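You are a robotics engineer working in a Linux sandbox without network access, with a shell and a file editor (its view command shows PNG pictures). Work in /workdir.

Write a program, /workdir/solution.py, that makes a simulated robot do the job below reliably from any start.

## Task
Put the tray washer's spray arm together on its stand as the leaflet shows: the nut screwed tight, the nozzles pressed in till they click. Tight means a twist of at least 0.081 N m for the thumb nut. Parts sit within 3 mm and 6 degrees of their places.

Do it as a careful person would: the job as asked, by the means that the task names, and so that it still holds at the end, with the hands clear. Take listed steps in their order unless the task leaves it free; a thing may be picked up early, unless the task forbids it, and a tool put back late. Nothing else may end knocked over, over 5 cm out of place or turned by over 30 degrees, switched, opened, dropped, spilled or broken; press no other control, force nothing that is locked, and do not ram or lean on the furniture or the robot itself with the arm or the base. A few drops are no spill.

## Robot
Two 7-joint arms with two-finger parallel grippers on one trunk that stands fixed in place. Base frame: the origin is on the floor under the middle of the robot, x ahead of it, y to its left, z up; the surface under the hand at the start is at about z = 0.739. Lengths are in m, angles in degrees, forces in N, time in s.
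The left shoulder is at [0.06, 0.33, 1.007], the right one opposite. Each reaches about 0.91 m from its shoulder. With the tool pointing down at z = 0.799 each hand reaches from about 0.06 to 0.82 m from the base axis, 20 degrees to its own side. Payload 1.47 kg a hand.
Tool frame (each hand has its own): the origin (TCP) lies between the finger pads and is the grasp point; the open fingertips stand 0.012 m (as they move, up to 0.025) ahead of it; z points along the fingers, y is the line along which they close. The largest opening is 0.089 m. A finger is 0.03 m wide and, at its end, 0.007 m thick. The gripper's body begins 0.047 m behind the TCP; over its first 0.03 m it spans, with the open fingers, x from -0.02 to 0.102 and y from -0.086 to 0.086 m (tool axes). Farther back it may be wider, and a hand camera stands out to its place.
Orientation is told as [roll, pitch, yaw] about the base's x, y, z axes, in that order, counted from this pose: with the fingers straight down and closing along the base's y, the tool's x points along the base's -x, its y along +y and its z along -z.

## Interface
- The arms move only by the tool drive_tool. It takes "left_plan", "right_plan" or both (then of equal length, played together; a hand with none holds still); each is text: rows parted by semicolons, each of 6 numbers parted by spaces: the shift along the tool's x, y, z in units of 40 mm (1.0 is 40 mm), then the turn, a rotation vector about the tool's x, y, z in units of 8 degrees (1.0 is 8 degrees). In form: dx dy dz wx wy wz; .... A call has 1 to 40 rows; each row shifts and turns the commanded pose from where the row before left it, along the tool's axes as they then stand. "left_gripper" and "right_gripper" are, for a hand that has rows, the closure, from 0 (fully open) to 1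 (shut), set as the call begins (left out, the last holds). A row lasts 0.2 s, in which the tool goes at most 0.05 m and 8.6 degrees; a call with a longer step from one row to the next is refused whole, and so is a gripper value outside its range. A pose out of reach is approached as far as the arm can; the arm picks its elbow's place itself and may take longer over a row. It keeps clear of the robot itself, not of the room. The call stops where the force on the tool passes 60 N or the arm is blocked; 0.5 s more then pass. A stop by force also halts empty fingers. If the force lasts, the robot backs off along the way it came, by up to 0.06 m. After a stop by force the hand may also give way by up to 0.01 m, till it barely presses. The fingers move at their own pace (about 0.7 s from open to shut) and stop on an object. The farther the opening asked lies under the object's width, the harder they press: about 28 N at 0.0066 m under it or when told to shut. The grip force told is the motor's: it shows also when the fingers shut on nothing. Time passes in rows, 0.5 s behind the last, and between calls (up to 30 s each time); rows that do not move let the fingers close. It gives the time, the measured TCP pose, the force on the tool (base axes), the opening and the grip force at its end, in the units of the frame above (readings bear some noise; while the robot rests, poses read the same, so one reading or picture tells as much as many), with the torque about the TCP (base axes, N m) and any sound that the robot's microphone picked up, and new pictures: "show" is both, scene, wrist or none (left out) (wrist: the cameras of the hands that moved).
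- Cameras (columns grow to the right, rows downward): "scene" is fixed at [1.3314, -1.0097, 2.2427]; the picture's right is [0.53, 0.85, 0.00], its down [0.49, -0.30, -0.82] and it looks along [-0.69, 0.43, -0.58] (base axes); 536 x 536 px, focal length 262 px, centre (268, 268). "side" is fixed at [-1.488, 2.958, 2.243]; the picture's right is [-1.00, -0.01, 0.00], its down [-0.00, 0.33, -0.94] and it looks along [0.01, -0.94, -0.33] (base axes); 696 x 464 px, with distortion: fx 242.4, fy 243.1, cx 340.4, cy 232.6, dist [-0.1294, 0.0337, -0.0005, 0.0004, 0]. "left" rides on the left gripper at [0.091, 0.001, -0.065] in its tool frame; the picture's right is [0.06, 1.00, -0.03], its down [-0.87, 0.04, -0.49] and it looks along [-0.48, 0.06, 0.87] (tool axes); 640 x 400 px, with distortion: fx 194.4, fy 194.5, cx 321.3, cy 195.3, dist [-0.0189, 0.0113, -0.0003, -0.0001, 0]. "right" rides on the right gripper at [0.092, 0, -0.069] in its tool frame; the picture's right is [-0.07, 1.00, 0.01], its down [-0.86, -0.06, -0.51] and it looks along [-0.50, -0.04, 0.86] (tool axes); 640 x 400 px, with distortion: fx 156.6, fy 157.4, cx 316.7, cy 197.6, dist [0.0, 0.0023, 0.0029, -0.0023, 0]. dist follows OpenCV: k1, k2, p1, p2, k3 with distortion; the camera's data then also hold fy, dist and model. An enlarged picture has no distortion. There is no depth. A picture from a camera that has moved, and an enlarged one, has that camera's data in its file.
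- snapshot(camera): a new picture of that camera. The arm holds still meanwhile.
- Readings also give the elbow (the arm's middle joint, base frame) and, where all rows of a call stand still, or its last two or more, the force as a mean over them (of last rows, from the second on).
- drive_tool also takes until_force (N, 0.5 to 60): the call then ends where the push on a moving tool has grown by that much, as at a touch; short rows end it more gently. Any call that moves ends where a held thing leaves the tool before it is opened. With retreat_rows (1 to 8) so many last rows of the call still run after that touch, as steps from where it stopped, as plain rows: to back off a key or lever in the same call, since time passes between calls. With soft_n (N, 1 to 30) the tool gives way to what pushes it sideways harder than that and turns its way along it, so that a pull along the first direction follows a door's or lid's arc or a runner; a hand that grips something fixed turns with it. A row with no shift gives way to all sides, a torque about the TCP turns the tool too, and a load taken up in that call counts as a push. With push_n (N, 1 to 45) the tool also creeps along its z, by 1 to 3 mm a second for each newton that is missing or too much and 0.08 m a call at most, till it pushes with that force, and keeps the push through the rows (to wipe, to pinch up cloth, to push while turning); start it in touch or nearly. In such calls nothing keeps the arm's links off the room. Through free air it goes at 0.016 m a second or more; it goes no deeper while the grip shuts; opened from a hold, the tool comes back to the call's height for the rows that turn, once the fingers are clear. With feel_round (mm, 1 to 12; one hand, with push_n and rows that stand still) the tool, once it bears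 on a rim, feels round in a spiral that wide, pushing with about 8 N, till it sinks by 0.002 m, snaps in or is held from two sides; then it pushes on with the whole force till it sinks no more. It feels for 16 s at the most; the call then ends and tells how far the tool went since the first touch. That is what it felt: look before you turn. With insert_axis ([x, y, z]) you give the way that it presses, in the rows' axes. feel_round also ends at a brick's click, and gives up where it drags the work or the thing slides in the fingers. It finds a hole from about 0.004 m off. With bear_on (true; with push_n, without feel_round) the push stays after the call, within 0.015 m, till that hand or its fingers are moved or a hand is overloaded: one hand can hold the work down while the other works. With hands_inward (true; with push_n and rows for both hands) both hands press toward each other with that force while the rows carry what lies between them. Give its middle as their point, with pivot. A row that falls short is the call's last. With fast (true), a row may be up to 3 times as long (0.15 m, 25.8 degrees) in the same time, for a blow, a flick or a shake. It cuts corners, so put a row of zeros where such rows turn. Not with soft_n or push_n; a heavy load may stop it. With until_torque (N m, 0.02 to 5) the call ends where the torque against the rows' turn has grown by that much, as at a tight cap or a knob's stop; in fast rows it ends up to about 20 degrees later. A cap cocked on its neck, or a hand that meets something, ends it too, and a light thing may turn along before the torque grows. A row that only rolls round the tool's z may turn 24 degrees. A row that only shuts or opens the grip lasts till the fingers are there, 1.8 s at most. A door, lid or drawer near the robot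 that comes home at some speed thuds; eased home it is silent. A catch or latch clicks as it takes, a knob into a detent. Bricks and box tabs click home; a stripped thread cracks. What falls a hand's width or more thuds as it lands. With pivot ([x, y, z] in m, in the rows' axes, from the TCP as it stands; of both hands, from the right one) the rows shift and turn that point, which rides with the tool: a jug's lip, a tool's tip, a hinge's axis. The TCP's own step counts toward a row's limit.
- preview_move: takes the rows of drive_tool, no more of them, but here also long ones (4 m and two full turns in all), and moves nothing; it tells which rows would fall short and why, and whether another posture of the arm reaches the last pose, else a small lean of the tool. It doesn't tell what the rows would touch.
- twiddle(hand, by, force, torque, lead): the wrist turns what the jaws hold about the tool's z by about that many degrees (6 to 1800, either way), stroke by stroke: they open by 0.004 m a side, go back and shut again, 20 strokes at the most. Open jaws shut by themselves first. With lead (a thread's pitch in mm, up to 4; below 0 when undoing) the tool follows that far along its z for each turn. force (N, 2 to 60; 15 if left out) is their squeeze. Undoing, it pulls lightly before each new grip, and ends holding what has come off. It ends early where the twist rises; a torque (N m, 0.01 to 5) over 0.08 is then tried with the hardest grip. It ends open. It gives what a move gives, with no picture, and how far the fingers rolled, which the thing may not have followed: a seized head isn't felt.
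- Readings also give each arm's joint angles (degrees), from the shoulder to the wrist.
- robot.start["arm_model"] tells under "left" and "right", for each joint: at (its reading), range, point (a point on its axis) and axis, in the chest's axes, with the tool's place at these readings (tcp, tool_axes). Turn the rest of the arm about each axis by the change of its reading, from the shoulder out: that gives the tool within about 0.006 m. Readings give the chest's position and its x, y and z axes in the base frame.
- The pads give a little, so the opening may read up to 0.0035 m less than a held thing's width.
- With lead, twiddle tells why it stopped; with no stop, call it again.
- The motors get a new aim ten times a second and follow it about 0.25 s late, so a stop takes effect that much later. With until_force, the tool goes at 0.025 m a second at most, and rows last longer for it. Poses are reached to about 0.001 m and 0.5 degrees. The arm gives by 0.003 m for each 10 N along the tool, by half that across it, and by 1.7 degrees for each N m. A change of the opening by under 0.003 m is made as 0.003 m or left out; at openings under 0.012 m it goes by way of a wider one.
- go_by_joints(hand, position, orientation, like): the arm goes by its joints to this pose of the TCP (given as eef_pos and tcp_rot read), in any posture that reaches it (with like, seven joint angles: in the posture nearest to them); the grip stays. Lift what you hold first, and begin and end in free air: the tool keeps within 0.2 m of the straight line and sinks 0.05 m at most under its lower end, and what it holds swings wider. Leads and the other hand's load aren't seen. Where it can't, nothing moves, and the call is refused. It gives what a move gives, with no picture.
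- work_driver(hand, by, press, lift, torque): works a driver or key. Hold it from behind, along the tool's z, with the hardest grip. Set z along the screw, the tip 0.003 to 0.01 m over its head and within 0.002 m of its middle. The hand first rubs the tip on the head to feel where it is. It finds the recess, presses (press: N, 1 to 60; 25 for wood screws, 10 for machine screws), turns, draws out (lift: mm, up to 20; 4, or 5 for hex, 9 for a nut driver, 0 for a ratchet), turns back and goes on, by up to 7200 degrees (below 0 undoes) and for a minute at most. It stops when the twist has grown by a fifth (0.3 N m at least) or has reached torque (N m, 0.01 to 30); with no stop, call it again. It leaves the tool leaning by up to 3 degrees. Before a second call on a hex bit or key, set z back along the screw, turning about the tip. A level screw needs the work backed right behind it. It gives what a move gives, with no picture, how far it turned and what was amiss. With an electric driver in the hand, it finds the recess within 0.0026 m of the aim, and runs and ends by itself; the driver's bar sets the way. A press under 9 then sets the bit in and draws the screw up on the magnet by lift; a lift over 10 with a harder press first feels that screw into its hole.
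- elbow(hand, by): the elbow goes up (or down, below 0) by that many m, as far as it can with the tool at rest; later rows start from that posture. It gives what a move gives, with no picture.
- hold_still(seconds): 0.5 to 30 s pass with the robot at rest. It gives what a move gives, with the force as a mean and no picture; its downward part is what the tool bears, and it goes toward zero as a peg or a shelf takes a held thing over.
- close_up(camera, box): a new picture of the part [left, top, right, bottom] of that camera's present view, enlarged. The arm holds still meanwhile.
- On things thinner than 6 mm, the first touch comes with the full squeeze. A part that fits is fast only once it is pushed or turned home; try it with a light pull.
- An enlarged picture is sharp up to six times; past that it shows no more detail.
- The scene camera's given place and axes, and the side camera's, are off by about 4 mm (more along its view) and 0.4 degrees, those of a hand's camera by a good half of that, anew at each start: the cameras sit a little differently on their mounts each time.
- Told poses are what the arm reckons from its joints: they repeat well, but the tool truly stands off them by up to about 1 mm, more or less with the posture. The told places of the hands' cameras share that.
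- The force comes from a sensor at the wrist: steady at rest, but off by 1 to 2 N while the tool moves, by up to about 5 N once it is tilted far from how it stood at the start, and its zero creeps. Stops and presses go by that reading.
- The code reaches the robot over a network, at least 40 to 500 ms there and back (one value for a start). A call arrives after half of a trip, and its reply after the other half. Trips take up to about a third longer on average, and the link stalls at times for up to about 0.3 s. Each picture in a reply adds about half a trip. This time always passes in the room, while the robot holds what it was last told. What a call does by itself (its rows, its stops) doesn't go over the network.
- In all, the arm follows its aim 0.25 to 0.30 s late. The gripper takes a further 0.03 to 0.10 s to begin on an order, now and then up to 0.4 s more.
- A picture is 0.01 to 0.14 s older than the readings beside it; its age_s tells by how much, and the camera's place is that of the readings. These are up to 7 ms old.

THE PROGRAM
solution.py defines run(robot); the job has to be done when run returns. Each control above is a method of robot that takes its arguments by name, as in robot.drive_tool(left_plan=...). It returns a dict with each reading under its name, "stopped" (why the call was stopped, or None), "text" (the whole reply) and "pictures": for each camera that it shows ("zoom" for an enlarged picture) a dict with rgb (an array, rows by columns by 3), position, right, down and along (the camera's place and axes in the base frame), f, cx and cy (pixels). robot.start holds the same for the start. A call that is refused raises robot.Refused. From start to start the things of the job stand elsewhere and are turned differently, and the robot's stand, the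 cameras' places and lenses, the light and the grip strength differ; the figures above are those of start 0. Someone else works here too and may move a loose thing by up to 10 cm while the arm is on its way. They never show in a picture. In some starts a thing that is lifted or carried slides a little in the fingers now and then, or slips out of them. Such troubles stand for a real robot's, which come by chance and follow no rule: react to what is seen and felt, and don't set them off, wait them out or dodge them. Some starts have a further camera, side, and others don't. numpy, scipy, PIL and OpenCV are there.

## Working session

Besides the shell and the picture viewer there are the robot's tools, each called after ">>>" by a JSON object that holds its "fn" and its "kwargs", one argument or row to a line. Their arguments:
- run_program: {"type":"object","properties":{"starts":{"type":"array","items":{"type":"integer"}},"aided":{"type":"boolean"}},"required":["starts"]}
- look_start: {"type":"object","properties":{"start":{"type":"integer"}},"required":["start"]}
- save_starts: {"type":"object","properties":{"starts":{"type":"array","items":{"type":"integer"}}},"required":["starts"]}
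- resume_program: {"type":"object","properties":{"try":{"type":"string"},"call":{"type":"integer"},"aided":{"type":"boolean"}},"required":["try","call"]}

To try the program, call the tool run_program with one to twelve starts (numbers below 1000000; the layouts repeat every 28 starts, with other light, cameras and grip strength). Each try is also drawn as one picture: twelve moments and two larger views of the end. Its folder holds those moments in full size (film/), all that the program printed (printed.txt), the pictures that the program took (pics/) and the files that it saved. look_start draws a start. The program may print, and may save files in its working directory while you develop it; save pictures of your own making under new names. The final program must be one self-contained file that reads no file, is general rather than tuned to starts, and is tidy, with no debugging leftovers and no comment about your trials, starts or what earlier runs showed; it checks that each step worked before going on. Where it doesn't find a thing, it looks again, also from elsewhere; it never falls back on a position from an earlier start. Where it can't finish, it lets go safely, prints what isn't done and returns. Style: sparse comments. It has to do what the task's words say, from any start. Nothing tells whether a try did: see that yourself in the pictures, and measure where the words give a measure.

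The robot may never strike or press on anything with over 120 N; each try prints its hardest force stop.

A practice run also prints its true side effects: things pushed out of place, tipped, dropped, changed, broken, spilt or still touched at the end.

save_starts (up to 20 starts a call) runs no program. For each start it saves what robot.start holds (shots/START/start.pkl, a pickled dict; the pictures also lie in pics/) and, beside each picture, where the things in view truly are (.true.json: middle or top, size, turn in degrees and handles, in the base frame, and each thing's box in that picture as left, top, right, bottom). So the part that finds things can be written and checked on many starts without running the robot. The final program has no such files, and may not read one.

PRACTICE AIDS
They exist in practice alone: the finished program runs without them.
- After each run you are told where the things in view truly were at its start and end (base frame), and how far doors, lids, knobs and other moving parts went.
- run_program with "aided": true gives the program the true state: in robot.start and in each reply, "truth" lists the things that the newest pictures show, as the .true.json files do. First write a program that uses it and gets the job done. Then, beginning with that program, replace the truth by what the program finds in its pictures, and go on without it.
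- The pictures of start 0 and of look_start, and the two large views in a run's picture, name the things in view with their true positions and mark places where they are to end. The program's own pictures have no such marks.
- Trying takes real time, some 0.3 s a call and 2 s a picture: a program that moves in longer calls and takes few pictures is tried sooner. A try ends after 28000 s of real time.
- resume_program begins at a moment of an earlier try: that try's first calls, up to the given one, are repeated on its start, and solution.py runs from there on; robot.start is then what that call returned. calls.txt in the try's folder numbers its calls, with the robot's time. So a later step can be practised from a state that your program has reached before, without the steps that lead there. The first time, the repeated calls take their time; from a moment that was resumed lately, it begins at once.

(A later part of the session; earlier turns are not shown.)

```bash
cd /workdir && cat src/h_hand.py src/i_bench.py
```

```text
# ---------------------------------------------------------------- hands

ORIGIN = (np.zeros(3), np.eye(3))
WIDEST = 0.089
STILL = "0 0 0 0 0 0"
FINGER_EDGES = np.array([[(15.5, 8, -18.7), (15.5, 11.3, -18.7)], [(15.5, 7.3, -2), (15.5, 7.3, -16)],
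                         [(15.5, 2.5, -1.8), (15.5, 6.6, -1.8)], [(12, 0.1, -1.5), (-12, 0.1, -1.5)],
                         [(-14.4, 0.1, -3), (-14.4, 0.1, -22)]])
LEVERS = np.array([0.7, 0.7, 0.5, 0.5, 0.3, 0.3, 0.15])


def box_gap(points, radii, boxes):
    """The least gap between balls and boxes, each box given as its lowest and highest corner."""
    outside = np.maximum(np.maximum(boxes[:, :1] - points, points - boxes[:, 1:]), 0)
    return float((np.sqrt((outside ** 2).sum(2)) - radii).min(initial=1.0))


def part_gap(part, obstacles):
    half = np.array([BAR_LENGTH * MM * part.scale if part.kind == "bar" else part.width, part.width, part.height]) / 2
    return box_gap((obstacles[:, :3] - part.middle) @ part.axes, obstacles[:, 3], np.array([[-half, half]]))


def gripper_boxes(opening):
    w, tip = opening / 2, tip_length(opening)
    finger = np.array([[(-0.015, w, tip - 0.017), (0.015, w + 0.008, tip)],
                       [(-0.015, w, tip - 0.04), (0.015, w + 0.013, tip - 0.017)]])
    return np.vstack([finger, np.sort(finger * [1, -1, 1], 1), [
        [(-0.018, -w - 0.03, -0.047), (0.018, w + 0.03, tip - 0.042)],
        [(-0.022, -w - 0.042, -0.11), (0.022, w + 0.042, -0.047)],
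        [(-0.042, -0.052, -0.28), (0.042, 0.052, -0.075)],
        [(0.0, -0.048, -0.11), (0.105, 0.048, -0.047)]]])


class Rig:
    def __init__(self, robot):
        self.robot, self.state = robot, dict(robot.start)
        self.clicks = 0

    def call(self, control, **arguments):
        try:
            reply = getattr(self.robot, control)(**arguments)
        except self.robot.Refused as refusal:
            raise Trouble(f"{control} was refused: {refusal}") from refusal
        self.state.update(reply)
        self.clicks += any(sound in str(reply.get("heard")) for sound in ("snap", "click"))
        return reply


class Hand:
    def __init__(self, rig, name):
        self.rig, self.name, self.side = rig, name, SIDE[name]
        self.arm = Kinematics(rig.state["arm_model"][name], np.array(rig.state["chest position"]))
        self.mount = Camera(rig.robot.start["pictures"][name]).carried(self.pose, ORIGIN)
        self.mount_error = np.zeros(4)
        self.held = None

    def reading(self, what):
        return np.array(self.rig.state[f"{self.name}_{what}"], float)

    @property
    def pose(self):
        turned = Rotation.from_euler("xyz", self.reading("tcp_rot"), degrees=True)
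        return self.reading("eef_pos"), turned.as_matrix() @ TOOL_DOWN

    @property
    def opening(self):
        return float(self.reading("width"))

    @property
    def joints(self):
        return np.radians(self.reading("joint angles"))

    @property
    def force(self):
        return self.reading("contact_force")

    def twist(self, point):
        """The torque on the tool about the upright line through this point."""
        return float((self.reading("ft_torque") + np.cross(self.pose[0] - point, self.force))[2])

    def holding(self):
        return self.held.carried(ORIGIN, self.pose)

    def hold(self, part):
        self.held = part.carried(self.pose, ORIGIN)

    def check_load(self):
        if self.held and self.opening < 0.4 * self.held.width:
            lost, self.held = self.held, None
            raise Trouble(f"the {lost} has left the fingers")

    def camera(self, pose=None):
        return self.mount.carried(ORIGIN, pose or self.pose)

    def view(self, picture):
        p, R = self.pose
        roll = turn(R[:, 2], self.mount_error[3])
        true = {axis: roll @ picture[axis] for axis in ("right", "down", "along")}
        true["position"] = p + roll @ (picture["position"] - p + R @ self.mount_error[:3])
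        return View({**picture, **true}, (p, R), self.opening)

    def look(self, points=None):
        """A picture, enlarged to these points if any are given."""
        camera = self.camera()
        if points is None or not camera.frames(points).any():
            return self.view(self.rig.call("snapshot", camera=self.name)["pictures"][self.name])
        size = np.array([camera.width, camera.height])
        pixels = camera.project(points)
        pixels = np.clip(pixels[pixels[:, 0] > -9e3], 0, size)
        half = size / 2 * np.clip((np.ptp(pixels, axis=0) / size).max(), 1 / 6, 0.95)
        middle = np.clip((pixels.min(0) + pixels.max(0)) / 2, half, size - half)
        box = [int(v) for v in np.r_[middle - half, middle + half]]
        return self.view(self.rig.call("close_up", camera=self.name, box=box)["pictures"]["zoom"])

    def calibrate(self):
        """Finds how the camera truly sits (shift, roll) from where it shows the fingertips."""
        def outline(x, _):
            roll = turn(UP, x[3])
            return p + (points @ roll - x[:3]) @ R.T, tangents @ roll @ R.T, True

        self.grip(0.05)
        p, R = self.pose
        edges = FINGER_EDGES * MM + [0, self.opening / 2, tip_length(self.opening)]
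        points, tangents = lines(np.vstack([edges, edges * [1, -1, 1]]), 10)
        view = self.look(p + grid([-0.02, 0.02], [-0.04, 0.04], [0.005, 0.028]) @ R.T)
        view.open[:] = 1
        error, quality = fit([view], outline, np.zeros(4), [0.009, 0.009, 0.009, 1.5], (1, 0.6, 0.3, 0.15, 0.07))
        self.grip(WIDEST)
        if quality > 0.45:
            self.mount_error += error

    # ---- moving

    def rows(self, poses):
        rows, (p, R) = [], self.pose
        for next_p, next_R in poses:
            row = np.r_[(next_p - p) @ R / 0.04, np.degrees(rot_vector(R.T @ next_R)) / 8]
            rows.append(" ".join(f"{v:.5f}" for v in row))
            p, R = next_p, next_R
        return rows

    def drive(self, rows, **options):
        for i in range(0, len(rows), 40):
            reply = self.rig.call("drive_tool", **{f"{self.name}_plan": ";".join(rows[i:i + 40])}, **options)
            self.check_load()
            if reply["stopped"]:
                break
        return reply

    def shift(self, by, step=0.02, **options):
        p, R = self.pose
        return self.drive(self.rows(between((p, R), (p + by, R), step, 8)), **options)

    def swing(self, point, degrees, step, **options):
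        """Turns the tool about the upright line through this point."""
        p, R = self.pose
        turns = [turn(UP, angle) for angle in np.linspace(0, degrees, 2 + int(abs(degrees) / step - 0.01))[1:]]
        return self.drive(self.rows([(point + T @ (p - point), T @ R) for T in turns]), **options)

    def settle(self, goal, within=0.0007, tries=4):
        for _ in range(tries):
            p, R = self.pose
            if norm(goal[0] - p) < within and norm(rot_vector(R.T @ goal[1])) < 0.01:
                break
            self.drive(self.rows(between((p, R), goal, 0.02, 8)))
        if norm(goal[0] - self.pose[0]) > 0.005:
            raise Trouble(f"the {self.name} hand does not reach its place")

    def grip(self, opening):
        if opening > self.opening:
            self.held = None
        return self.drive([STILL], **{f"{self.name}_gripper": float(np.clip(1 - opening / WIDEST, 0, 1))})

    # ---- planning

    def links(self, q):
        points = self.arm.forward(q)[0]
        return np.vstack([np.linspace(points[i], points[i + 1], n, endpoint=False)
                          for i, n in ((2, 4), (3, 2), (4, 9), (5, 2), (6, 1))])

    def solid(self):
        p, R = self.pose
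        return np.vstack([balls(self.links(self.joints), 0.07),
                          balls(p + np.array([[0, 0, -0.02], [0.04, 0, -0.08], [0, 0, -0.17]]) @ R.T, 0.09)])

    def clearance(self, q, pose, obstacles, table, opening, held):
        """The least gap that arm, gripper and load leave to the table and to the obstacles (balls)."""
        p, R = pose
        boxes = gripper_boxes(opening)
        near = obstacles[np.linalg.norm(obstacles[:, :3] - (p - 0.1 * R[:, 2]), axis=1) < 0.24 + obstacles[:, 3]]
        gaps = [box_gap((near[:, :3] - p) @ R, near[:, 3], boxes),
                p[2] + (boxes[4:] * R[2]).min(1).sum(1).min() - table - 0.004,
                (cdist(self.links(q), obstacles[:, :3]) - obstacles[:, 3]).min() - 0.052]
        if held:
            gaps.append(part_gap(held.carried(ORIGIN, pose), obstacles))
        return min(gaps)

    def effort(self, pose):
        """A small cost for the way from here to the pose."""
        roll = wrap(self.arm.sense * (bearing(pose[0] - self.arm.shoulder) - tool_yaw(pose)) - 180)
        return norm(pose[0] - self.reading("eef_pos")) + abs(roll - self.reading("joint angles")[6]) / 250

    def strain(self, poses, obstacles, table, opening, held=None):
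        """How cramped or stretched the arm is at these poses; infinite if it cannot take one of them."""
        worst = 0.0
        for pose in poses:
            q = self.arm.elbow_up(pose)
            gap = -1 if q is None else self.clearance(q, pose, obstacles, table, opening, held)
            if gap < 0:
                return np.inf
            _, _, _, elbow, twist, bend, roll = np.abs(np.degrees(q))
            worst = max(worst, 4 * ramp(gap, 0.025, 0) ** 2 + 4 * ramp(elbow, 60, 30) ** 2 + 3 * ramp(twist, 35, 80)
                        + 4 * ramp(bend, 30, 8) + 4 * ramp(roll, 140, 172))
        return worst

    def plain_ways(self, goal):
        """Straight to the goal or up, across and down, each way as the poses to stop at."""
        ends = (self.pose, goal)
        heights = min(p[2] for p, _ in ends) + np.array([0, 0.02, 0.05, 0.09, 0.14, 0.2, 0.28])
        return [[(at_height(p, z), R) for p, R in ends if p[2] < z] + [goal] for z in heights]

    def roundabout_ways(self, goal, table):
        ends, random = (self.pose, goal), np.random.default_rng(0)
        for _ in range(80):
            p = (ends[0][0] + goal[0]) / 2 + random.normal(0, 0.13, 3)
            via = (at_height(p, table + random.uniform(0.15, 0.42)),
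                   tool_axes(random.uniform(0, 360), random.uniform(-25, 15)))
            first, last = ([raised(end, 0.06)] * random.integers(2) for end in ends)
            yield first + [via] + last + [goal]

    def route(self, goal, obstacles, table):
        """Stops (pose, joints) that lead to the goal clear of the obstacles, or None."""
        def gap(q):
            pose = self.arm.pose(q)
            room = self.clearance(q, pose, obstacles, table, self.opening, self.held)
            return min(room, pose[0][2] - table - 0.05), pose[0]

        def passes(a, b, margin):
            return all(room >= min([margin] + [g - 0.003 + 0.12 * norm(p - end) for g, end in ends])
                       for room, p in map(gap, np.linspace(a, b, 3 + int(norm((b - a) * LEVERS) / 0.015))))

        final = self.arm.elbow_up(goal)
        if final is None or gap(final)[0] < -0.004:
            return None
        ends = [gap(self.joints), gap(final)]
        plain, roundabout = self.plain_ways(goal), list(self.roundabout_ways(goal, table))
        for ways, margin in ((plain, 0.03), (plain, 0.018), (roundabout, 0.025), (plain + roundabout, 0.008)):
            for poses in ways:
                joints = [self.arm.elbow_up(pose) for pose in poses]
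                if all(q is not None for q in joints) and all(
                        passes(a, b, margin) for a, b in zip([self.joints] + joints, joints)):
                    return list(zip(poses, joints))
        return None

    def sweep(self, pose, joints):
        """The poses that the tool passes while the joints turn evenly to these angles."""
        count = 2 + int(np.abs(joints - self.joints).max() / 0.25)
        stops = [self.pose] + [self.arm.pose(q) for q in np.linspace(self.joints, joints, count)[1:-1]] + [pose]
        return [step for a, b in zip(stops, stops[1:]) for step in between(a, b, 0.025, 8)]

    def travel(self, goal, obstacles, table):
        stops = self.route(goal, obstacles, table)
        if stops is None:
            raise Trouble(f"the {self.name} hand finds no clear way")
        for pose, joints in stops:
            angles = Rotation.from_matrix(pose[1] @ TOOL_DOWN).as_euler("xyz", degrees=True)
            try:
                reply = self.rig.call("go_by_joints", hand=self.name, position=pose[0].tolist(),
                                      orientation=angles.tolist(), like=np.degrees(joints).tolist())
            except Trouble:
                reply = self.drive(self.rows(self.sweep(pose, joints)))
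            self.check_load()
            if reply["stopped"]:
                raise Trouble(f"the {self.name} hand was stopped on its way: {reply['stopped']}")


# ---------------------------------------------------------------- the workplace

NOMINAL_TABLE = 0.739
SURVEY_HEIGHT = 1.15
COUNTS = {"bar": 1, "yellow": 1, "green": 1, "red": 2, "blue": 4, "black": 1}


class Bench:
    """What stands where, and the ways of looking for it."""

    def __init__(self, robot):
        self.rig = Rig(robot)
        self.hands = [Hand(self.rig, name) for name in HANDS]
        self.table, self.scale = NOMINAL_TABLE, 1.0
        self.leaflet = self.stand = None
        self.clutter = self.holder = np.zeros((0, 4))
        self.loose, self.mounted, self.vacated = [], [], []
        self.failed, self.mistaken = [], []
        self.last_goal = (self.hands[0], self.hands[0].pose)

    def other(self, hand):
        return self.hands[hand is self.hands[0]]

    def obstacles(self, *ignored):
        solids = [self.clutter, balls([0, 0, 1], 0.05)]
        if self.leaflet:
            solids.append(balls(self.leaflet.solid(), 0.016))
        if not any(part.kind == "nozzle" and part.upright for part in ignored):
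            solids.append(self.holder)
        return np.vstack(solids + [part.solid() for part in [self.stand] + self.loose + self.mounted
                                   if part and part not in ignored])

    def park(self, hand):
        home = np.array([0.52, 0.55 * hand.side, 1.12])
        if norm(hand.pose[0] - home) > 0.02:
            obstacles = np.vstack([self.obstacles(), self.other(hand).solid()])
            hand.travel((home, tool_axes(180 + 25 * hand.side)), obstacles, self.table)

    def bring(self, hand, pose):
        self.last_goal = (hand, pose)
        self.park(self.other(hand))
        hand.travel(pose, np.vstack([self.obstacles(), self.other(hand).solid()]), self.table)

    def best_pose(self, options):
        """The easiest of (cost, (hand, poses)) for an open, empty hand."""
        obstacles = self.obstacles()
        _, best = cheapest(options, lambda option: option[0].strain(option[1], obstacles, self.table, WIDEST))
        if best is None:
            raise Trouble("no hand reaches a place to look from")
        return best

    def misgiving(self, hand, pose):
        """A cost for a pose like those from which this step has failed."""
        return 1.5 * sum(hand is tried and norm((pose[0] - p)[:2]) < 0.03 and angle_between(pose[1][:, 0], R[:, 0]) < 40
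                         for tried, (p, R) in self.failed)

    def go_and_look(self, point, avoid=()):
        """Brings a hand to look down on the point, apart from the camera places to avoid; gives that hand."""
        options = []
        for hand in [hand for hand in self.hands if hand.held] or self.hands:
            for yaw, lean in itertools.product(range(0, 360, 20), (0, -15, -30, -45)):
                pose = (point + UP * 0.085, tool_axes(yaw, lean))
                again = sum(norm(hand.camera(pose).origin - place) < 0.1 for place in avoid)
                options.append((hand.effort(pose) - lean / 15 + 5 * again + self.misgiving(hand, pose), (hand, [pose])))
        hand, (pose,) = self.best_pose(options)
        if not hand.held and hand.opening < 0.04:
            hand.grip(0.045)
        self.bring(hand, pose)
        return hand

    def unblocked(self, view, hand=None, parts=()):
        """The view less what the leaflet, the hand's load and these parts cover."""
        load = [hand.holding()] if hand and hand.held else []
        return view.without(np.vstack([self.leaflet.at(grid(*[np.linspace(0, 1, 12)] * 2)), self.leaflet.heel]),
                            *[part.skin(2) for part in load + list(parts)])

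    # ---- the first look round

    def survey(self, variant=0):
        views = []
        x, y, yaw = ((0.5, 0.23, 0), (0.58, 0.3, 35), (0.54, 0.42, 60))[variant % 3]
        for hand in self.hands:
            for turned, lean in ((5, -10), (5, 20), (180, 10), (240, 10)):
                pose = (np.array([x, y * hand.side, SURVEY_HEIGHT]), tool_axes((yaw + turned) * hand.side, lean))
                hand.travel(pose, np.vstack([self.obstacles(), self.other(hand).solid()]), self.table)
                if not hand.mount_error.any():
                    hand.calibrate()
                views.append(hand.look())
                if lean == 20:
                    views.append(hand.look(grid([0.62, 0.95], [-0.2 * hand.side, 0.45 * hand.side], [self.table])))
        return views

    def explore(self):
        for hand in self.hands:
            hand.grip(WIDEST)
            hand.shift(UP * (SURVEY_HEIGHT - hand.pose[0][2]), 0.04)
        views = []
        for variant in range(3):
            views += self.survey(variant)
            self.leaflet = Leaflet.spot(views, self.table)
            clear = [self.unblocked(view) for view in views] if self.leaflet else []
            stands = spot_stands(clear, self.table) if clear else []
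            if stands:
                break
        else:
            raise Trouble("the leaflet or the stand was not found")
        self.stand, _ = fit_part(clear, Part("stand", stands[0][1], 1.0), np.eye(3) * 0.014, growth=0.06)
        self.table = self.stand.foot[2]
        self.clutter = balls(spot_clutter(clear, self.table), 0.02)
        self.measure_stand()
        self.leaflet, _ = Leaflet(*self.leaflet.pose, self.table).fitted(views, 0.008)
        self.take_stock(clear, Area(), COUNTS)

    def measure_stand(self):
        """Two pictures from different distances give the stand's place, the parts' scale and the table's height."""
        tried = []
        for _ in range(3):
            options = []
            for hand, yaw, lean, back in itertools.product(self.hands, range(0, 360, 20), (0, -15, 15), (0, 0.06)):
                near = (self.stand.top + UP * 0.055, tool_axes(yaw, lean))
                far = (near[0] + UP * 0.13 - heading(bearing(near[0] - hand.arm.shoulder)) * back, near[1])
                again = sum(norm(hand.camera(near).origin - place) < 0.08 for place in tried)
                options.append((hand.effort(far) + abs(lean) / 15 + 5 * back + 5 * again, (hand, [far, near])))
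            hand, poses = self.best_pose(options)
            views = []
            for pose in poses:
                self.bring(hand, pose)
                views.append(hand.look(self.stand.skin(12)))
            tried.append(views[1].origin)
            stands, qualities = zip(*[fit_part([view], self.stand, np.eye(3) * 0.012) for view in views])
            far, near = (fit_part([view], stand, np.eye(3) * 0.003)[0].foot - view.origin
                         for view, stand in zip(views, stands))
            growth = norm(views[0].origin - views[1].origin) / norm(far - near)
            if min(qualities) > 0.33 and abs(growth - 1) < 0.04:
                self.stand = Part("stand", views[1].origin + near * growth, self.stand.scale * growth)
                self.table, self.scale = self.stand.foot[2], self.stand.scale
                return
        raise Trouble("the stand could not be measured")

    def note_stand(self, place, turned=0.0):
        """Notes that the stand has slid to this place and that what it carries has turned."""
        shift = at_height(place - self.stand.foot, 0)
        self.mounted = [part.moved(shift, turn(UP, turned), self.stand.foot) for part in self.mounted]
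        self.stand = self.stand.moved(shift)

    def sight_stand(self, hand):
        """Measures the stand's place anew; gives how much higher than noted this hand's camera shows it."""
        view = self.unblocked(hand.look(self.stand.skin(6)), hand, self.mounted)
        rough, _ = fit_part([view], self.stand, level(0.016))
        seen, quality = max((fit_part([view], guess, np.eye(3) * 0.004) for guess in (self.stand, rough)),
                            key=lambda found: found[1])
        if quality > 0.36:
            self.note_stand(seen.foot)
            return seen.foot[2] - self.stand.foot[2]
        view = self.unblocked(hand.look(), hand)
        for _, place in spot_stands([view], self.table):
            seen, quality = fit_part([view], Part("stand", place, self.scale), level(0.025))
            if quality > 0.3 and norm(seen.foot - self.stand.foot) < 0.15:
                self.note_stand(seen.foot)
                break
        raise Trouble("the stand is not where it was")

    def read_leaflet(self):
        marks, tried = self.leaflet.at(grid([0.03, 0.5, 0.98], [0.1, 0.5, 0.95])), []
        for _ in range(5):
            options = []
            for hand, lean, (out, aside, z) in itertools.product(self.hands, (-10, 5, 20, 35), grid(
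                    [0, 0.07, 0.14, 0.21, 0.28], [-0.4, -0.2, 0, 0.2, 0.4], [0.25, 0.33, 0.41])):
                p = self.leaflet.foot + self.leaflet.front * out + self.leaflet.across * aside + UP * z
                pose = (p, tool_axes(bearing(marks[3] - p), lean))
                camera = hand.camera(pose)
                rays = marks - camera.origin
                past_fingers = (rays @ pose[1] @ [1, 0, 0.9]).min() > 0
                if past_fingers and camera.frames(marks, 12).all():
                    detail = (-unit(rays) @ self.leaflet.normal / np.linalg.norm(rays, axis=1)).min()
                    again = sum(norm(camera.origin - place) < 0.1 for place in tried)
                    options.append((hand.effort(pose) + 8 / max(detail, 0.1) + 3 * again, (hand, [pose])))
            hand, (pose,) = self.best_pose(options)
            self.bring(hand, pose)
            view = hand.look(self.leaflet.at(grid([-0.03, 1.03], [0.03, 1.03])))
            tried.append(view.origin)
            reading = self.leaflet.fitted([view], 0.008)[0].read(view)
            if reading:
                return reading
        raise Trouble("the leaflet could not be read")

    # ---- loose parts

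    def lying_at(self, name, place):
        return Part(name, at_height(place, self.table + (KIND[name] == "nozzle") * HOLDER_FLOOR * MM), self.scale)

    def take_stock(self, views, area, names):
        """Notes anew where these loose parts lie, as far as the pictures show them."""
        for name in names:
            count = COUNTS[name] - sum(part.name == name for part in self.mounted)
            sample = self.lying_at(name, (0, 0))
            if name == "bar":
                score, place, yaw = spot_bar(views, area, sample.top[2], self.scale)
                found = [self.lying_at(name, place).moved(rotation=turn(UP, yaw))] if score > 0.35 else []
            else:
                found = [self.lying_at(name, place)
                         for _, place in spot_parts(views, area, name, sample.top[2] - sample.height / 3)
                         if not any(wrong.name == name and norm((wrong.foot - place)[:2]) < 0.015
                                    for wrong in self.mistaken)]
            if found:
                self.loose = [part for part in self.loose if part.name != name] + found[:count]
        slab = [part.at(circle(15, 1, 8)[0]) for part in self.loose if part.kind == "nozzle" and part.upright]
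        self.holder = balls(slab, 0.01)

    def sight(self, hand, part):
        """The part as an enlarged picture shows it near its noted place, or None."""
        view = hand.look(part.skin(24))
        if part.kind == "bar":
            seen, quality = fit_part([view], part, level(0.012), [UP * 0.07])
            return seen if quality > 0.36 else None
        z = part.top[2] - part.height / 3
        for _, place in spot_parts([view], Area(part.foot, 0.035, 0.001), part.name, z):
            seen, quality = fit_part([view], part.moved(at_height(place - part.foot, 0)), level(0.005),
                                     above=STEM - 0.1 if part.kind == "nozzle" else -1)
            if quality > 0.3:
                return seen
        return None

    def in_sight(self, name):
        """Whether such a part is known to lie loose or to be held."""
        return any(part and part.name == name for part in self.loose + [hand.held for hand in self.hands])

    def confirm(self, hand, part):
        """The part measured from close by, if it still lies where it was noted; else the notes are put right."""
        seen = self.sight(hand, part)
        if seen is None:
            self.mistaken.append(part)
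            self.look_round(hand, part)
            return None
        self.loose[self.loose.index(part)] = seen
        return seen if norm(seen.foot - part.foot) < 0.012 else None

    def look_round(self, hand, part):
        self.loose.remove(part)
        view = self.unblocked(hand.look(), hand, self.mounted)
        names = ("red", "blue") if part.kind == "nozzle" else (part.name,)
        self.take_stock([view], Area(part.foot, 0.32 if part.kind == "bar" else 0.2, 0.002), names)

    def search(self, variant):
        if variant == 1:
            self.mistaken = []
        for hand in self.hands:
            hand.grip(WIDEST)
        self.take_stock([self.unblocked(view, None, self.mounted) for view in self.survey(variant)], Area(), COUNTS)
```

```bash
cd /workdir && cat src/j_fetch.py src/e_parts.py
```

```text
# ---------------------------------------------------------------- picking parts up

TIP_HEIGHT = {"ring": 0.002, "nut": 0.004, "bar": 0.003, "nozzle": 0.0135}
PLAY = 0.014
HOVER = 0.055


def grasp_pose(part, yaw, lean):
    """Leaning fingers take the part near their lower corner."""
    R = tool_axes(yaw, lean)
    x = 0.01 * np.clip(lean / 25, -1, 1)
    tips = part.foot + UP * (TIP_HEIGHT[part.kind] + (0.015 - abs(x)) * np.sin(np.radians(abs(lean))))
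    return tips - R @ [x, 0, tip_length(part.width)], R


def corner_pose(corner, yaw, lean):
    """The pose that has the fingertips' lower corner at this point."""
    R = tool_axes(yaw, lean)
    return corner - R @ [0.015 * np.sign(lean), 0, tip_length(0)], R


def set_pose(held, foot, yaw):
    """The pose that stands the held part upright with its foot there."""
    up = held.axes[:, 2]
    R = tool_axes(yaw, np.degrees(np.arctan2(-up[0], -up[2])))
    return foot - R @ held.foot, R


def yaws(part):
    return bearing(part.axes[:, 0]) + (np.array([0, 180]) if part.kind == "bar" else np.arange(0, 360, 15))


class Nudge:
    """Swinging one end of a bar that lies too far out nearer, with the shut fingers hooked behind it."""

    HOOK_HEIGHT = 0.01

    def __init__(self, hand, bar, along, degrees):
        self.hand, self.bar, self.along, self.degrees = hand, bar, along, degrees
        self.far_side = np.sign(bar.axes[:, 1] @ (bar.foot - hand.arm.shoulder))
        self.length = np.radians(degrees) * (abs(along) + 150) * MM
        self.lead_in = -0.008 / self.length
        self.leans = None

    def bar_at(self, share):
        end = np.sign(self.along)
        return self.bar.moved(rotation=turn(UP, -end * self.far_side * self.degrees * share),
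                              about=self.bar.at([-150 * end, 0, 0]))

    def pose(self, share, lean):
        bar = self.bar_at(share)
        point, out = bar.at([self.along, 0, 0]), bar.axes[:, 1] * self.far_side
        askew = np.radians(np.clip(wrap(bearing(point - self.hand.arm.shoulder) - bearing(out)), -50, 50))
        overhang = (bar.height - self.HOOK_HEIGHT) * np.tan(np.radians(-lean)) * np.cos(askew)
        corner = point + UP * self.HOOK_HEIGHT + out * (bar.width / 2 + overhang + 0.008 * abs(np.sin(askew)))
        return corner_pose(corner, bearing(out) + np.degrees(askew) + 180, lean)

    def choose_leans(self, obstacles, table):
        def easiest(share):
            return cheapest([(-lean / 15, lean) for lean in range(-10, -61, -5)], lambda lean: self.hand.strain(
                [raised(self.pose(share, lean), by) for by in (0, HOVER)], obstacles, table, 0))

        costs, self.leans = zip(easiest(self.lead_in), easiest(0.5), easiest(1))
        return max(costs)

    def approach(self):
        return raised(self.pose(self.lead_in, self.leans[0]), HOVER)

    def path(self):
        return [self.pose(share, np.interp(share, [0, 0.5, 1], self.leans))
                for share in np.linspace(self.lead_in, 1, min(40, 16 + int(self.length / 0.008)))]


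class Fetcher(Bench):
    def entry(self, seat):
        """How far over its seat a part begins to go in."""
        if seat.foot[2] < self.table + 0.02:
            return 0.03
        return STEM * MM * self.scale if seat.kind == "nozzle" else self.stand.top[2] - seat.foot[2]

    def choose_setting(self, hand, held, seats):
        """The easiest (cost, (seat, pose)) among (cost, seat) for the held part."""
        first = seats[0][1]
        on_spindle = norm((first.foot - self.stand.foot)[:2]) < 0.01
        obstacles = self.obstacles(*[part for part in [self.stand] + self.mounted if on_spindle
                                     or part.kind == "bar" and first.foot[2] > part.foot[2]])
        options = []
        for cost, seat in seats:
            for yaw in yaws(seat):
                pose = set_pose(held, seat.foot, yaw)
                options.append((cost + hand.effort(pose) / 2 + self.misgiving(hand, pose), (seat, pose)))
        return cheapest(options, lambda option: hand.strain(
            [raised(option[1], self.entry(first) + 0.02), option[1]], obstacles, self.table, held.width + PLAY, held))

    def choose_grasp(self, part, seats, obstacles, settings):
        """The easiest (cost, (hand, yaw, lean)) that also lets the hand set the part on one of its seats."""
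        def strain(option):
            hand, yaw, lean = option
            pose = grasp_pose(part, yaw, lean)
            cost = hand.strain([pose, raised(pose, HOVER)], obstacles, self.table, part.width + PLAY)
            if cost < np.inf and (hand, lean) not in settings:
                settings[hand, lean] = self.choose_setting(hand, part.carried(pose, ORIGIN), seats)[0]
            return cost + settings.get((hand, lean), 0) + self.misgiving(hand, pose)

        return cheapest([(hand.effort(grasp_pose(part, yaw, lean)) / 2 + abs(lean) / 7, (hand, yaw, lean))
                         for hand in self.hands for yaw in yaws(part) for lean in (0, -10, -20, -30, -40, 12)], strain)

    def fetch(self, name, seats):
        """Finds a loose part, takes it and lifts it; gives the hand that holds it."""
        searches, settings = 0, {}
        for _ in range(16):
            for hand in self.hands:
                if hand.held:
                    return hand
            parts = [part for part in self.loose if part.name == name]
            if not parts:
                if searches == 3:
                    raise Missing(f"the {self.lying_at(name, UP)} was not found")
                self.search(searches)
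                searches += 1
                continue
            (cost, choice), part = min(((self.choose_grasp(part, seats, self.obstacles(part), settings), part)
                                        for part in parts), key=lambda pair: pair[0][0])
            nudge = part.kind == "bar" and self.plan_nudge(part, seats, cost, settings)
            if nudge:
                self.draw_in(nudge)
            elif choice:
                self.take(part, *choice)
            elif self.confirm(self.go_and_look(part.top), part):
                raise Trouble(f"no hand can take the {part}")
        raise Trouble(f"the {self.lying_at(name, UP)} could not be picked up")

    def take(self, part, hand, yaw, lean):
        hand.grip(part.width + PLAY)
        self.bring(hand, raised(grasp_pose(part, yaw, lean), HOVER))
        seen = self.confirm(hand, part)
        if seen:
            self.close_on(hand, seen, grasp_pose(seen, yaw + bearing(seen.axes[:, 0] @ part.axes), lean))

    def close_on(self, hand, part, pose):
        hand.settle(raised(pose, 0.03), 0.001)
        if hand.shift(pose[0] - hand.pose[0], 0.004, until_force=6)["stopped"]:
            hand.shift(UP * 0.002)
        if hand.pose[0][2] < pose[0][2] + 0.005:
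            hand.grip(0)
        if not -0.008 < hand.opening - part.width < 0.002:
            hand.grip(part.width + PLAY)
            hand.shift(UP * HOVER)
            raise Trouble(f"the fingers missed the {part}")
        p, R = hand.pose
        self.loose.remove(part)
        if part.foot[2] < self.table + 0.004:
            self.vacated.append(part)
        hand.hold(part.moved(R[:, 1] * ((p - part.middle) @ R[:, 1]),
                             turn(UP, wrap(tool_yaw((p, R)) - bearing(part.axes[:, 0]), 180) * part.upright)))
        hand.shift(UP * HOVER, 0.008)

    def plan_nudge(self, bar, seats, cost_now, settings):
        """A nudge that makes the bar easier to take than it is now, or None."""
        def remoteness(moved):
            return 60 * max(0.0, min(norm((moved.foot - hand.arm.shoulder)[:2]) for hand in self.hands) - 0.7)

        def strain(nudge):
            gap = min(part_gap(nudge.bar_at(t), obstacles) for t in (0.25, 0.5, 0.75, 1, 1.1))
            cost = np.inf if gap < 0.003 else nudge.choose_leans(obstacles, self.table) + 3 * ramp(gap, 0.03, 0)
            if cost == np.inf:
                return cost
            moved = nudge.bar_at(1)
            return cost + min(self.choose_grasp(moved, seats, obstacles, settings)[0], 12 + remoteness(moved))

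        if cost_now < 4:
            return None
        obstacles = self.obstacles(bar)
        cost, nudge = cheapest([(degrees / 30 + 60 / abs(along), Nudge(hand, bar, along, degrees))
                                for hand in self.hands for along in (-140, -100, -55, 55, 100, 140)
                                for degrees in (8, 15, 22, 30, 38, 46)], strain)
        return nudge if cost < cost_now + 1 else None

    def draw_in(self, nudge):
        hand = nudge.hand
        hand.grip(0)
        self.bring(hand, nudge.approach())
        nudge.bar = self.confirm(hand, nudge.bar)
        if nudge.bar:
            path = nudge.path()
            hand.settle(raised(path[0], 0.025), 0.002)
            blocked = hand.shift(path[0][0] - hand.pose[0], 0.004, until_force=6)["stopped"] \
                or hand.drive(hand.rows(path[1:]), until_force=12)["stopped"]
            hand.shift(UP * HOVER)
            self.look_round(hand, nudge.bar)
            if blocked:
                raise Trouble("the bar could not be drawn nearer")

    def let_go(self, hand, rise):
        hand.grip(hand.opening + PLAY)
        hand.shift(UP * rise, 0.015)

    def put_down(self, hand):
        """Stands the held part on the table, where a part lay before."""
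        name = hand.held.name
        seats = [(0, Part(name, at_height(gone.foot, self.table), self.scale, gone.axes))
                 for gone in self.vacated if name != "bar" or gone.name == "bar"]
        choice = self.choose_setting(hand, hand.held, seats)[1] if seats else None
        if choice is None:
            raise Trouble(f"there is no place to put the {hand.held} down")
        self.bring(hand, raised(choice[1], HOVER))
        hand.shift(-UP * (HOVER + 0.01), 0.004, until_force=4)
        self.loose.append(choice[0])
        self.let_go(hand, HOVER)


# ---------------------------------------------------------------- the parts

MM = 0.001
PROFILES = {  # (radius, height) in mm from foot to top, before scaling
    "stand": [(85, 0), (85, 11), (22, 11), (20.8, 42), (7.4, 42), (7.7, 80.5), (3.7, 85), (3.7, 95.5), (2.8, 96.5)],
    "ring": [(16.05, 0.1), (16, 10.7), (8.7, 10.7)],
    "nut": [(10.7, 0.3), (10.7, 4.5), (13.6, 4.5), (13.6, 14.5), (8.45, 15), (4.2, 15)],
    "nozzle": [(4.6, 1.2), (4.8, 10), (9, 10), (9.15, 21.4), (5.7, 26.4)],
}
KIND = {"yellow": "ring", "black": "ring", "green": "nut", "red": "nozzle", "blue": "nozzle",
        "bar": "bar", "stand": "stand"}
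HEIGHT = {"stand": 96, "ring": 10.7, "nut": 15, "nozzle": 26, "bar": 18.7}
WIDTH = {"stand": 170, "ring": 32, "nut": 27.5, "nozzle": 18, "bar": 34.3}
COLLAR, STEM, HOLDER_FLOOR, BAR_LENGTH, SOCKET_RADIUS = 42.3, 10, 6.5, 338, 4.9
SOCKETS = tuple(47.7 * k for k in (-3, -2, -1, 1, 2, 3))


class Part:
    """A part's shape at a pose: foot is the middle of its underside, axes[:, 2] its own up."""

    def __init__(self, name, foot, scale, axes=None):
        self.name, self.kind, self.scale = name, KIND[name], scale
        self.foot = np.array(foot, float)
        self.axes = np.eye(3) if axes is None else axes
        self.height, self.width = HEIGHT[self.kind] * MM * scale, WIDTH[self.kind] * MM * scale
        self.middle = self.foot + self.axes[:, 2] * self.height / 2
        self.top = self.foot + self.axes[:, 2] * self.height
        self.upright = self.axes[2, 2] > 0.9

    def __str__(self):
        return self.kind if self.name == self.kind else f"{self.name} {self.kind}"

    def at(self, mm):
        return self.foot + np.asarray(mm, float) * MM * self.scale @ self.axes.T

    def moved(self, shift=(0, 0, 0), rotation=np.eye(3), about=None):
        about = self.middle if about is None else about
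        return Part(self.name, about + rotation @ (self.foot - about) + shift, self.scale, rotation @ self.axes)

    def carried(self, old, new):
        """Where it is after the tool that holds it has gone from pose old to pose new."""
        return self.moved(new[0] - old[0], new[1] @ old[1].T, old[0])

    def outline(self, view, above=-1.0):
        eye = (view.origin - self.foot) @ self.axes / (MM * self.scale)
        points, tangents, visible = bar_edges(eye) if self.kind == "bar" else turned_edges(PROFILES[self.kind], eye)
        return self.at(points), tangents @ self.axes.T, visible & (points[:, 2] > above)

    def skin(self, grow=0.0):
        """Points whose hull holds the part."""
        if self.kind == "bar":
            a, b = BAR_LENGTH / 2 + grow, WIDTH["bar"] / 2 + grow
            return self.at(grid(np.linspace(-a, a, 17), [-b, b], [-grow, HEIGHT["bar"] + grow]))
        return self.at(np.vstack([circle(r + grow, h + dh, 12)[0]
                                  for r, h in PROFILES[self.kind] for dh in (-grow, grow)]))

    def solid(self):
        if self.kind == "bar":
            return balls(self.at(grid(np.linspace(-162, 162, 24), [-9, 9], [10])), 0.011)
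        if self.kind == "stand":
            return np.vstack([balls(self.at(np.vstack([circle(r, 2, r // 2)[0] for r in (35, 55, 75)])), 0.012),
                              balls(self.at([[0, 0, 15], [0, 0, 30]]), 0.024),
                              balls(self.at(grid([0], [0], [58, 68, 78, 89])), 0.009)])
        return balls(self.top - self.axes[:, 2] * 0.007, self.width / 2 + 0.001)


def balls(points, radius):
    points = np.reshape(points, (-1, 3))
    return np.c_[points, np.full(len(points), radius)]


def circle(radius, height, count, x=0.0):
    a = np.arange(count) * 2 * np.pi / count
    c, s, zero = np.cos(a), np.sin(a), np.zeros(count)
    return np.stack([x + radius * c, radius * s, zero + height], 1), np.stack([-s, c, zero], 1)


def turned_edges(profile, eye):
    """The rims and flanks of a turned body, and which of their points the eye sees."""
    edges = [circle(r, h, 36 if r > 5 else 18) for r, h in profile]
    walls = [(a, b) for a, b in zip(profile, profile[1:]) if b[1] > a[1]]
    off_axis = max(np.hypot(eye[0], eye[1]), 1e-6)
    flanks_seen = []
    for (r0, h0), (r1, h1) in walls:
        reach = (r0 + (r1 - r0) * (eye[2] - h0) / (h1 - h0)) / off_axis
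        sides = [heading(bearing(eye) + s * np.degrees(np.arccos(np.clip(reach, -1, 1)))) for s in (-1, 1)]
        edges.append(lines([(d * r0 + UP * h0, d * r1 + UP * h1) for d in sides], int(min(12, (h1 - h0) / 2 + 1))))
        flanks_seen += [abs(reach) < 0.8] * len(edges[-1][0])
    points, tangents = (np.vstack(a) for a in zip(*edges))
    visible = np.r_[np.ones(len(points) - len(flanks_seen), bool), flanks_seen]
    way = eye - points
    nearest = -(points[:, :2] * way[:, :2]).sum(1) / ((way[:, :2] ** 2).sum(1) + 1e-9)
    for (r0, h0), (r1, h1) in walls:
        enter, leave = np.sort([(h - points[:, 2]) / (way[:, 2] + 1e-9) for h in (h0 + 0.1, h1 - 0.1)], 0)
        t = np.clip(nearest, np.maximum(enter, 0), leave)
        x, y, z = (points + way * t[:, None]).T
        visible &= (leave <= 0) | (np.hypot(x, y) > r0 + (r1 - r0) * (z - h0) / (h1 - h0) - 0.15)
    return points, tangents, visible


def bar_edges(eye):
    a, b, h = BAR_LENGTH / 2, WIDTH["bar"] / 2, HEIGHT["bar"]
    edges = [circle(SOCKET_RADIUS, h, 24, x) + (eye[2] > h,) for x in SOCKETS] + [circle(8.2, h, 32) + (eye[2] > h,)]
    for s in (-1, 1):
        for z, open_face in ((h, eye[2] > h), (0, eye[2] < 0)):
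            edges.append(lines([[(-a, s * b, z), (a, s * b, z)]], 28) + (open_face or s * eye[1] > b,))
            edges.append(lines([[(s * a, -b, z), (s * a, b, z)]], 6) + (open_face or s * eye[0] > a,))
    return (np.vstack([e[0] for e in edges]), np.vstack([e[1] for e in edges]),
            np.concatenate([np.full(len(e[0]), e[2]) for e in edges]))


def fit_part(views, part, shifts, turns=(), growth=0.0, about=None, above=-1.0):
    """The part moved by up to the given shifts and turns (rotation vectors) and resized, to match the pictures."""
    shifts, turns = np.reshape(shifts, (-1, 3)), np.reshape(turns, (-1, 3))
    n, m = len(shifts), len(turns)

    def placed(x):
        new = part.moved(x[:n] @ shifts, rot(x[n:n + m] @ turns), about)
        return Part(part.name, new.foot, part.scale * (1 + growth * x[-1]), new.axes)

    count = n + m + (growth > 0)
    x, quality = fit(views, lambda x, view: placed(x).outline(view, above), np.zeros(count), np.ones(count),
                     (1, 0.4, 0.15) if count < 3 else (1, 0.6, 0.3, 0.15))
    return placed(x), quality


def coloured(view, part):
    """Whether the picture has the part's colour within its outline."""
    inside = view.hull(part.skin()) & (view.open > 0)
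    return inside.sum() > 20 and view.colours.like(part.name)[inside].mean() > 0.25


def level(reach):
    return [[reach, 0, 0], [0, reach, 0]]
```

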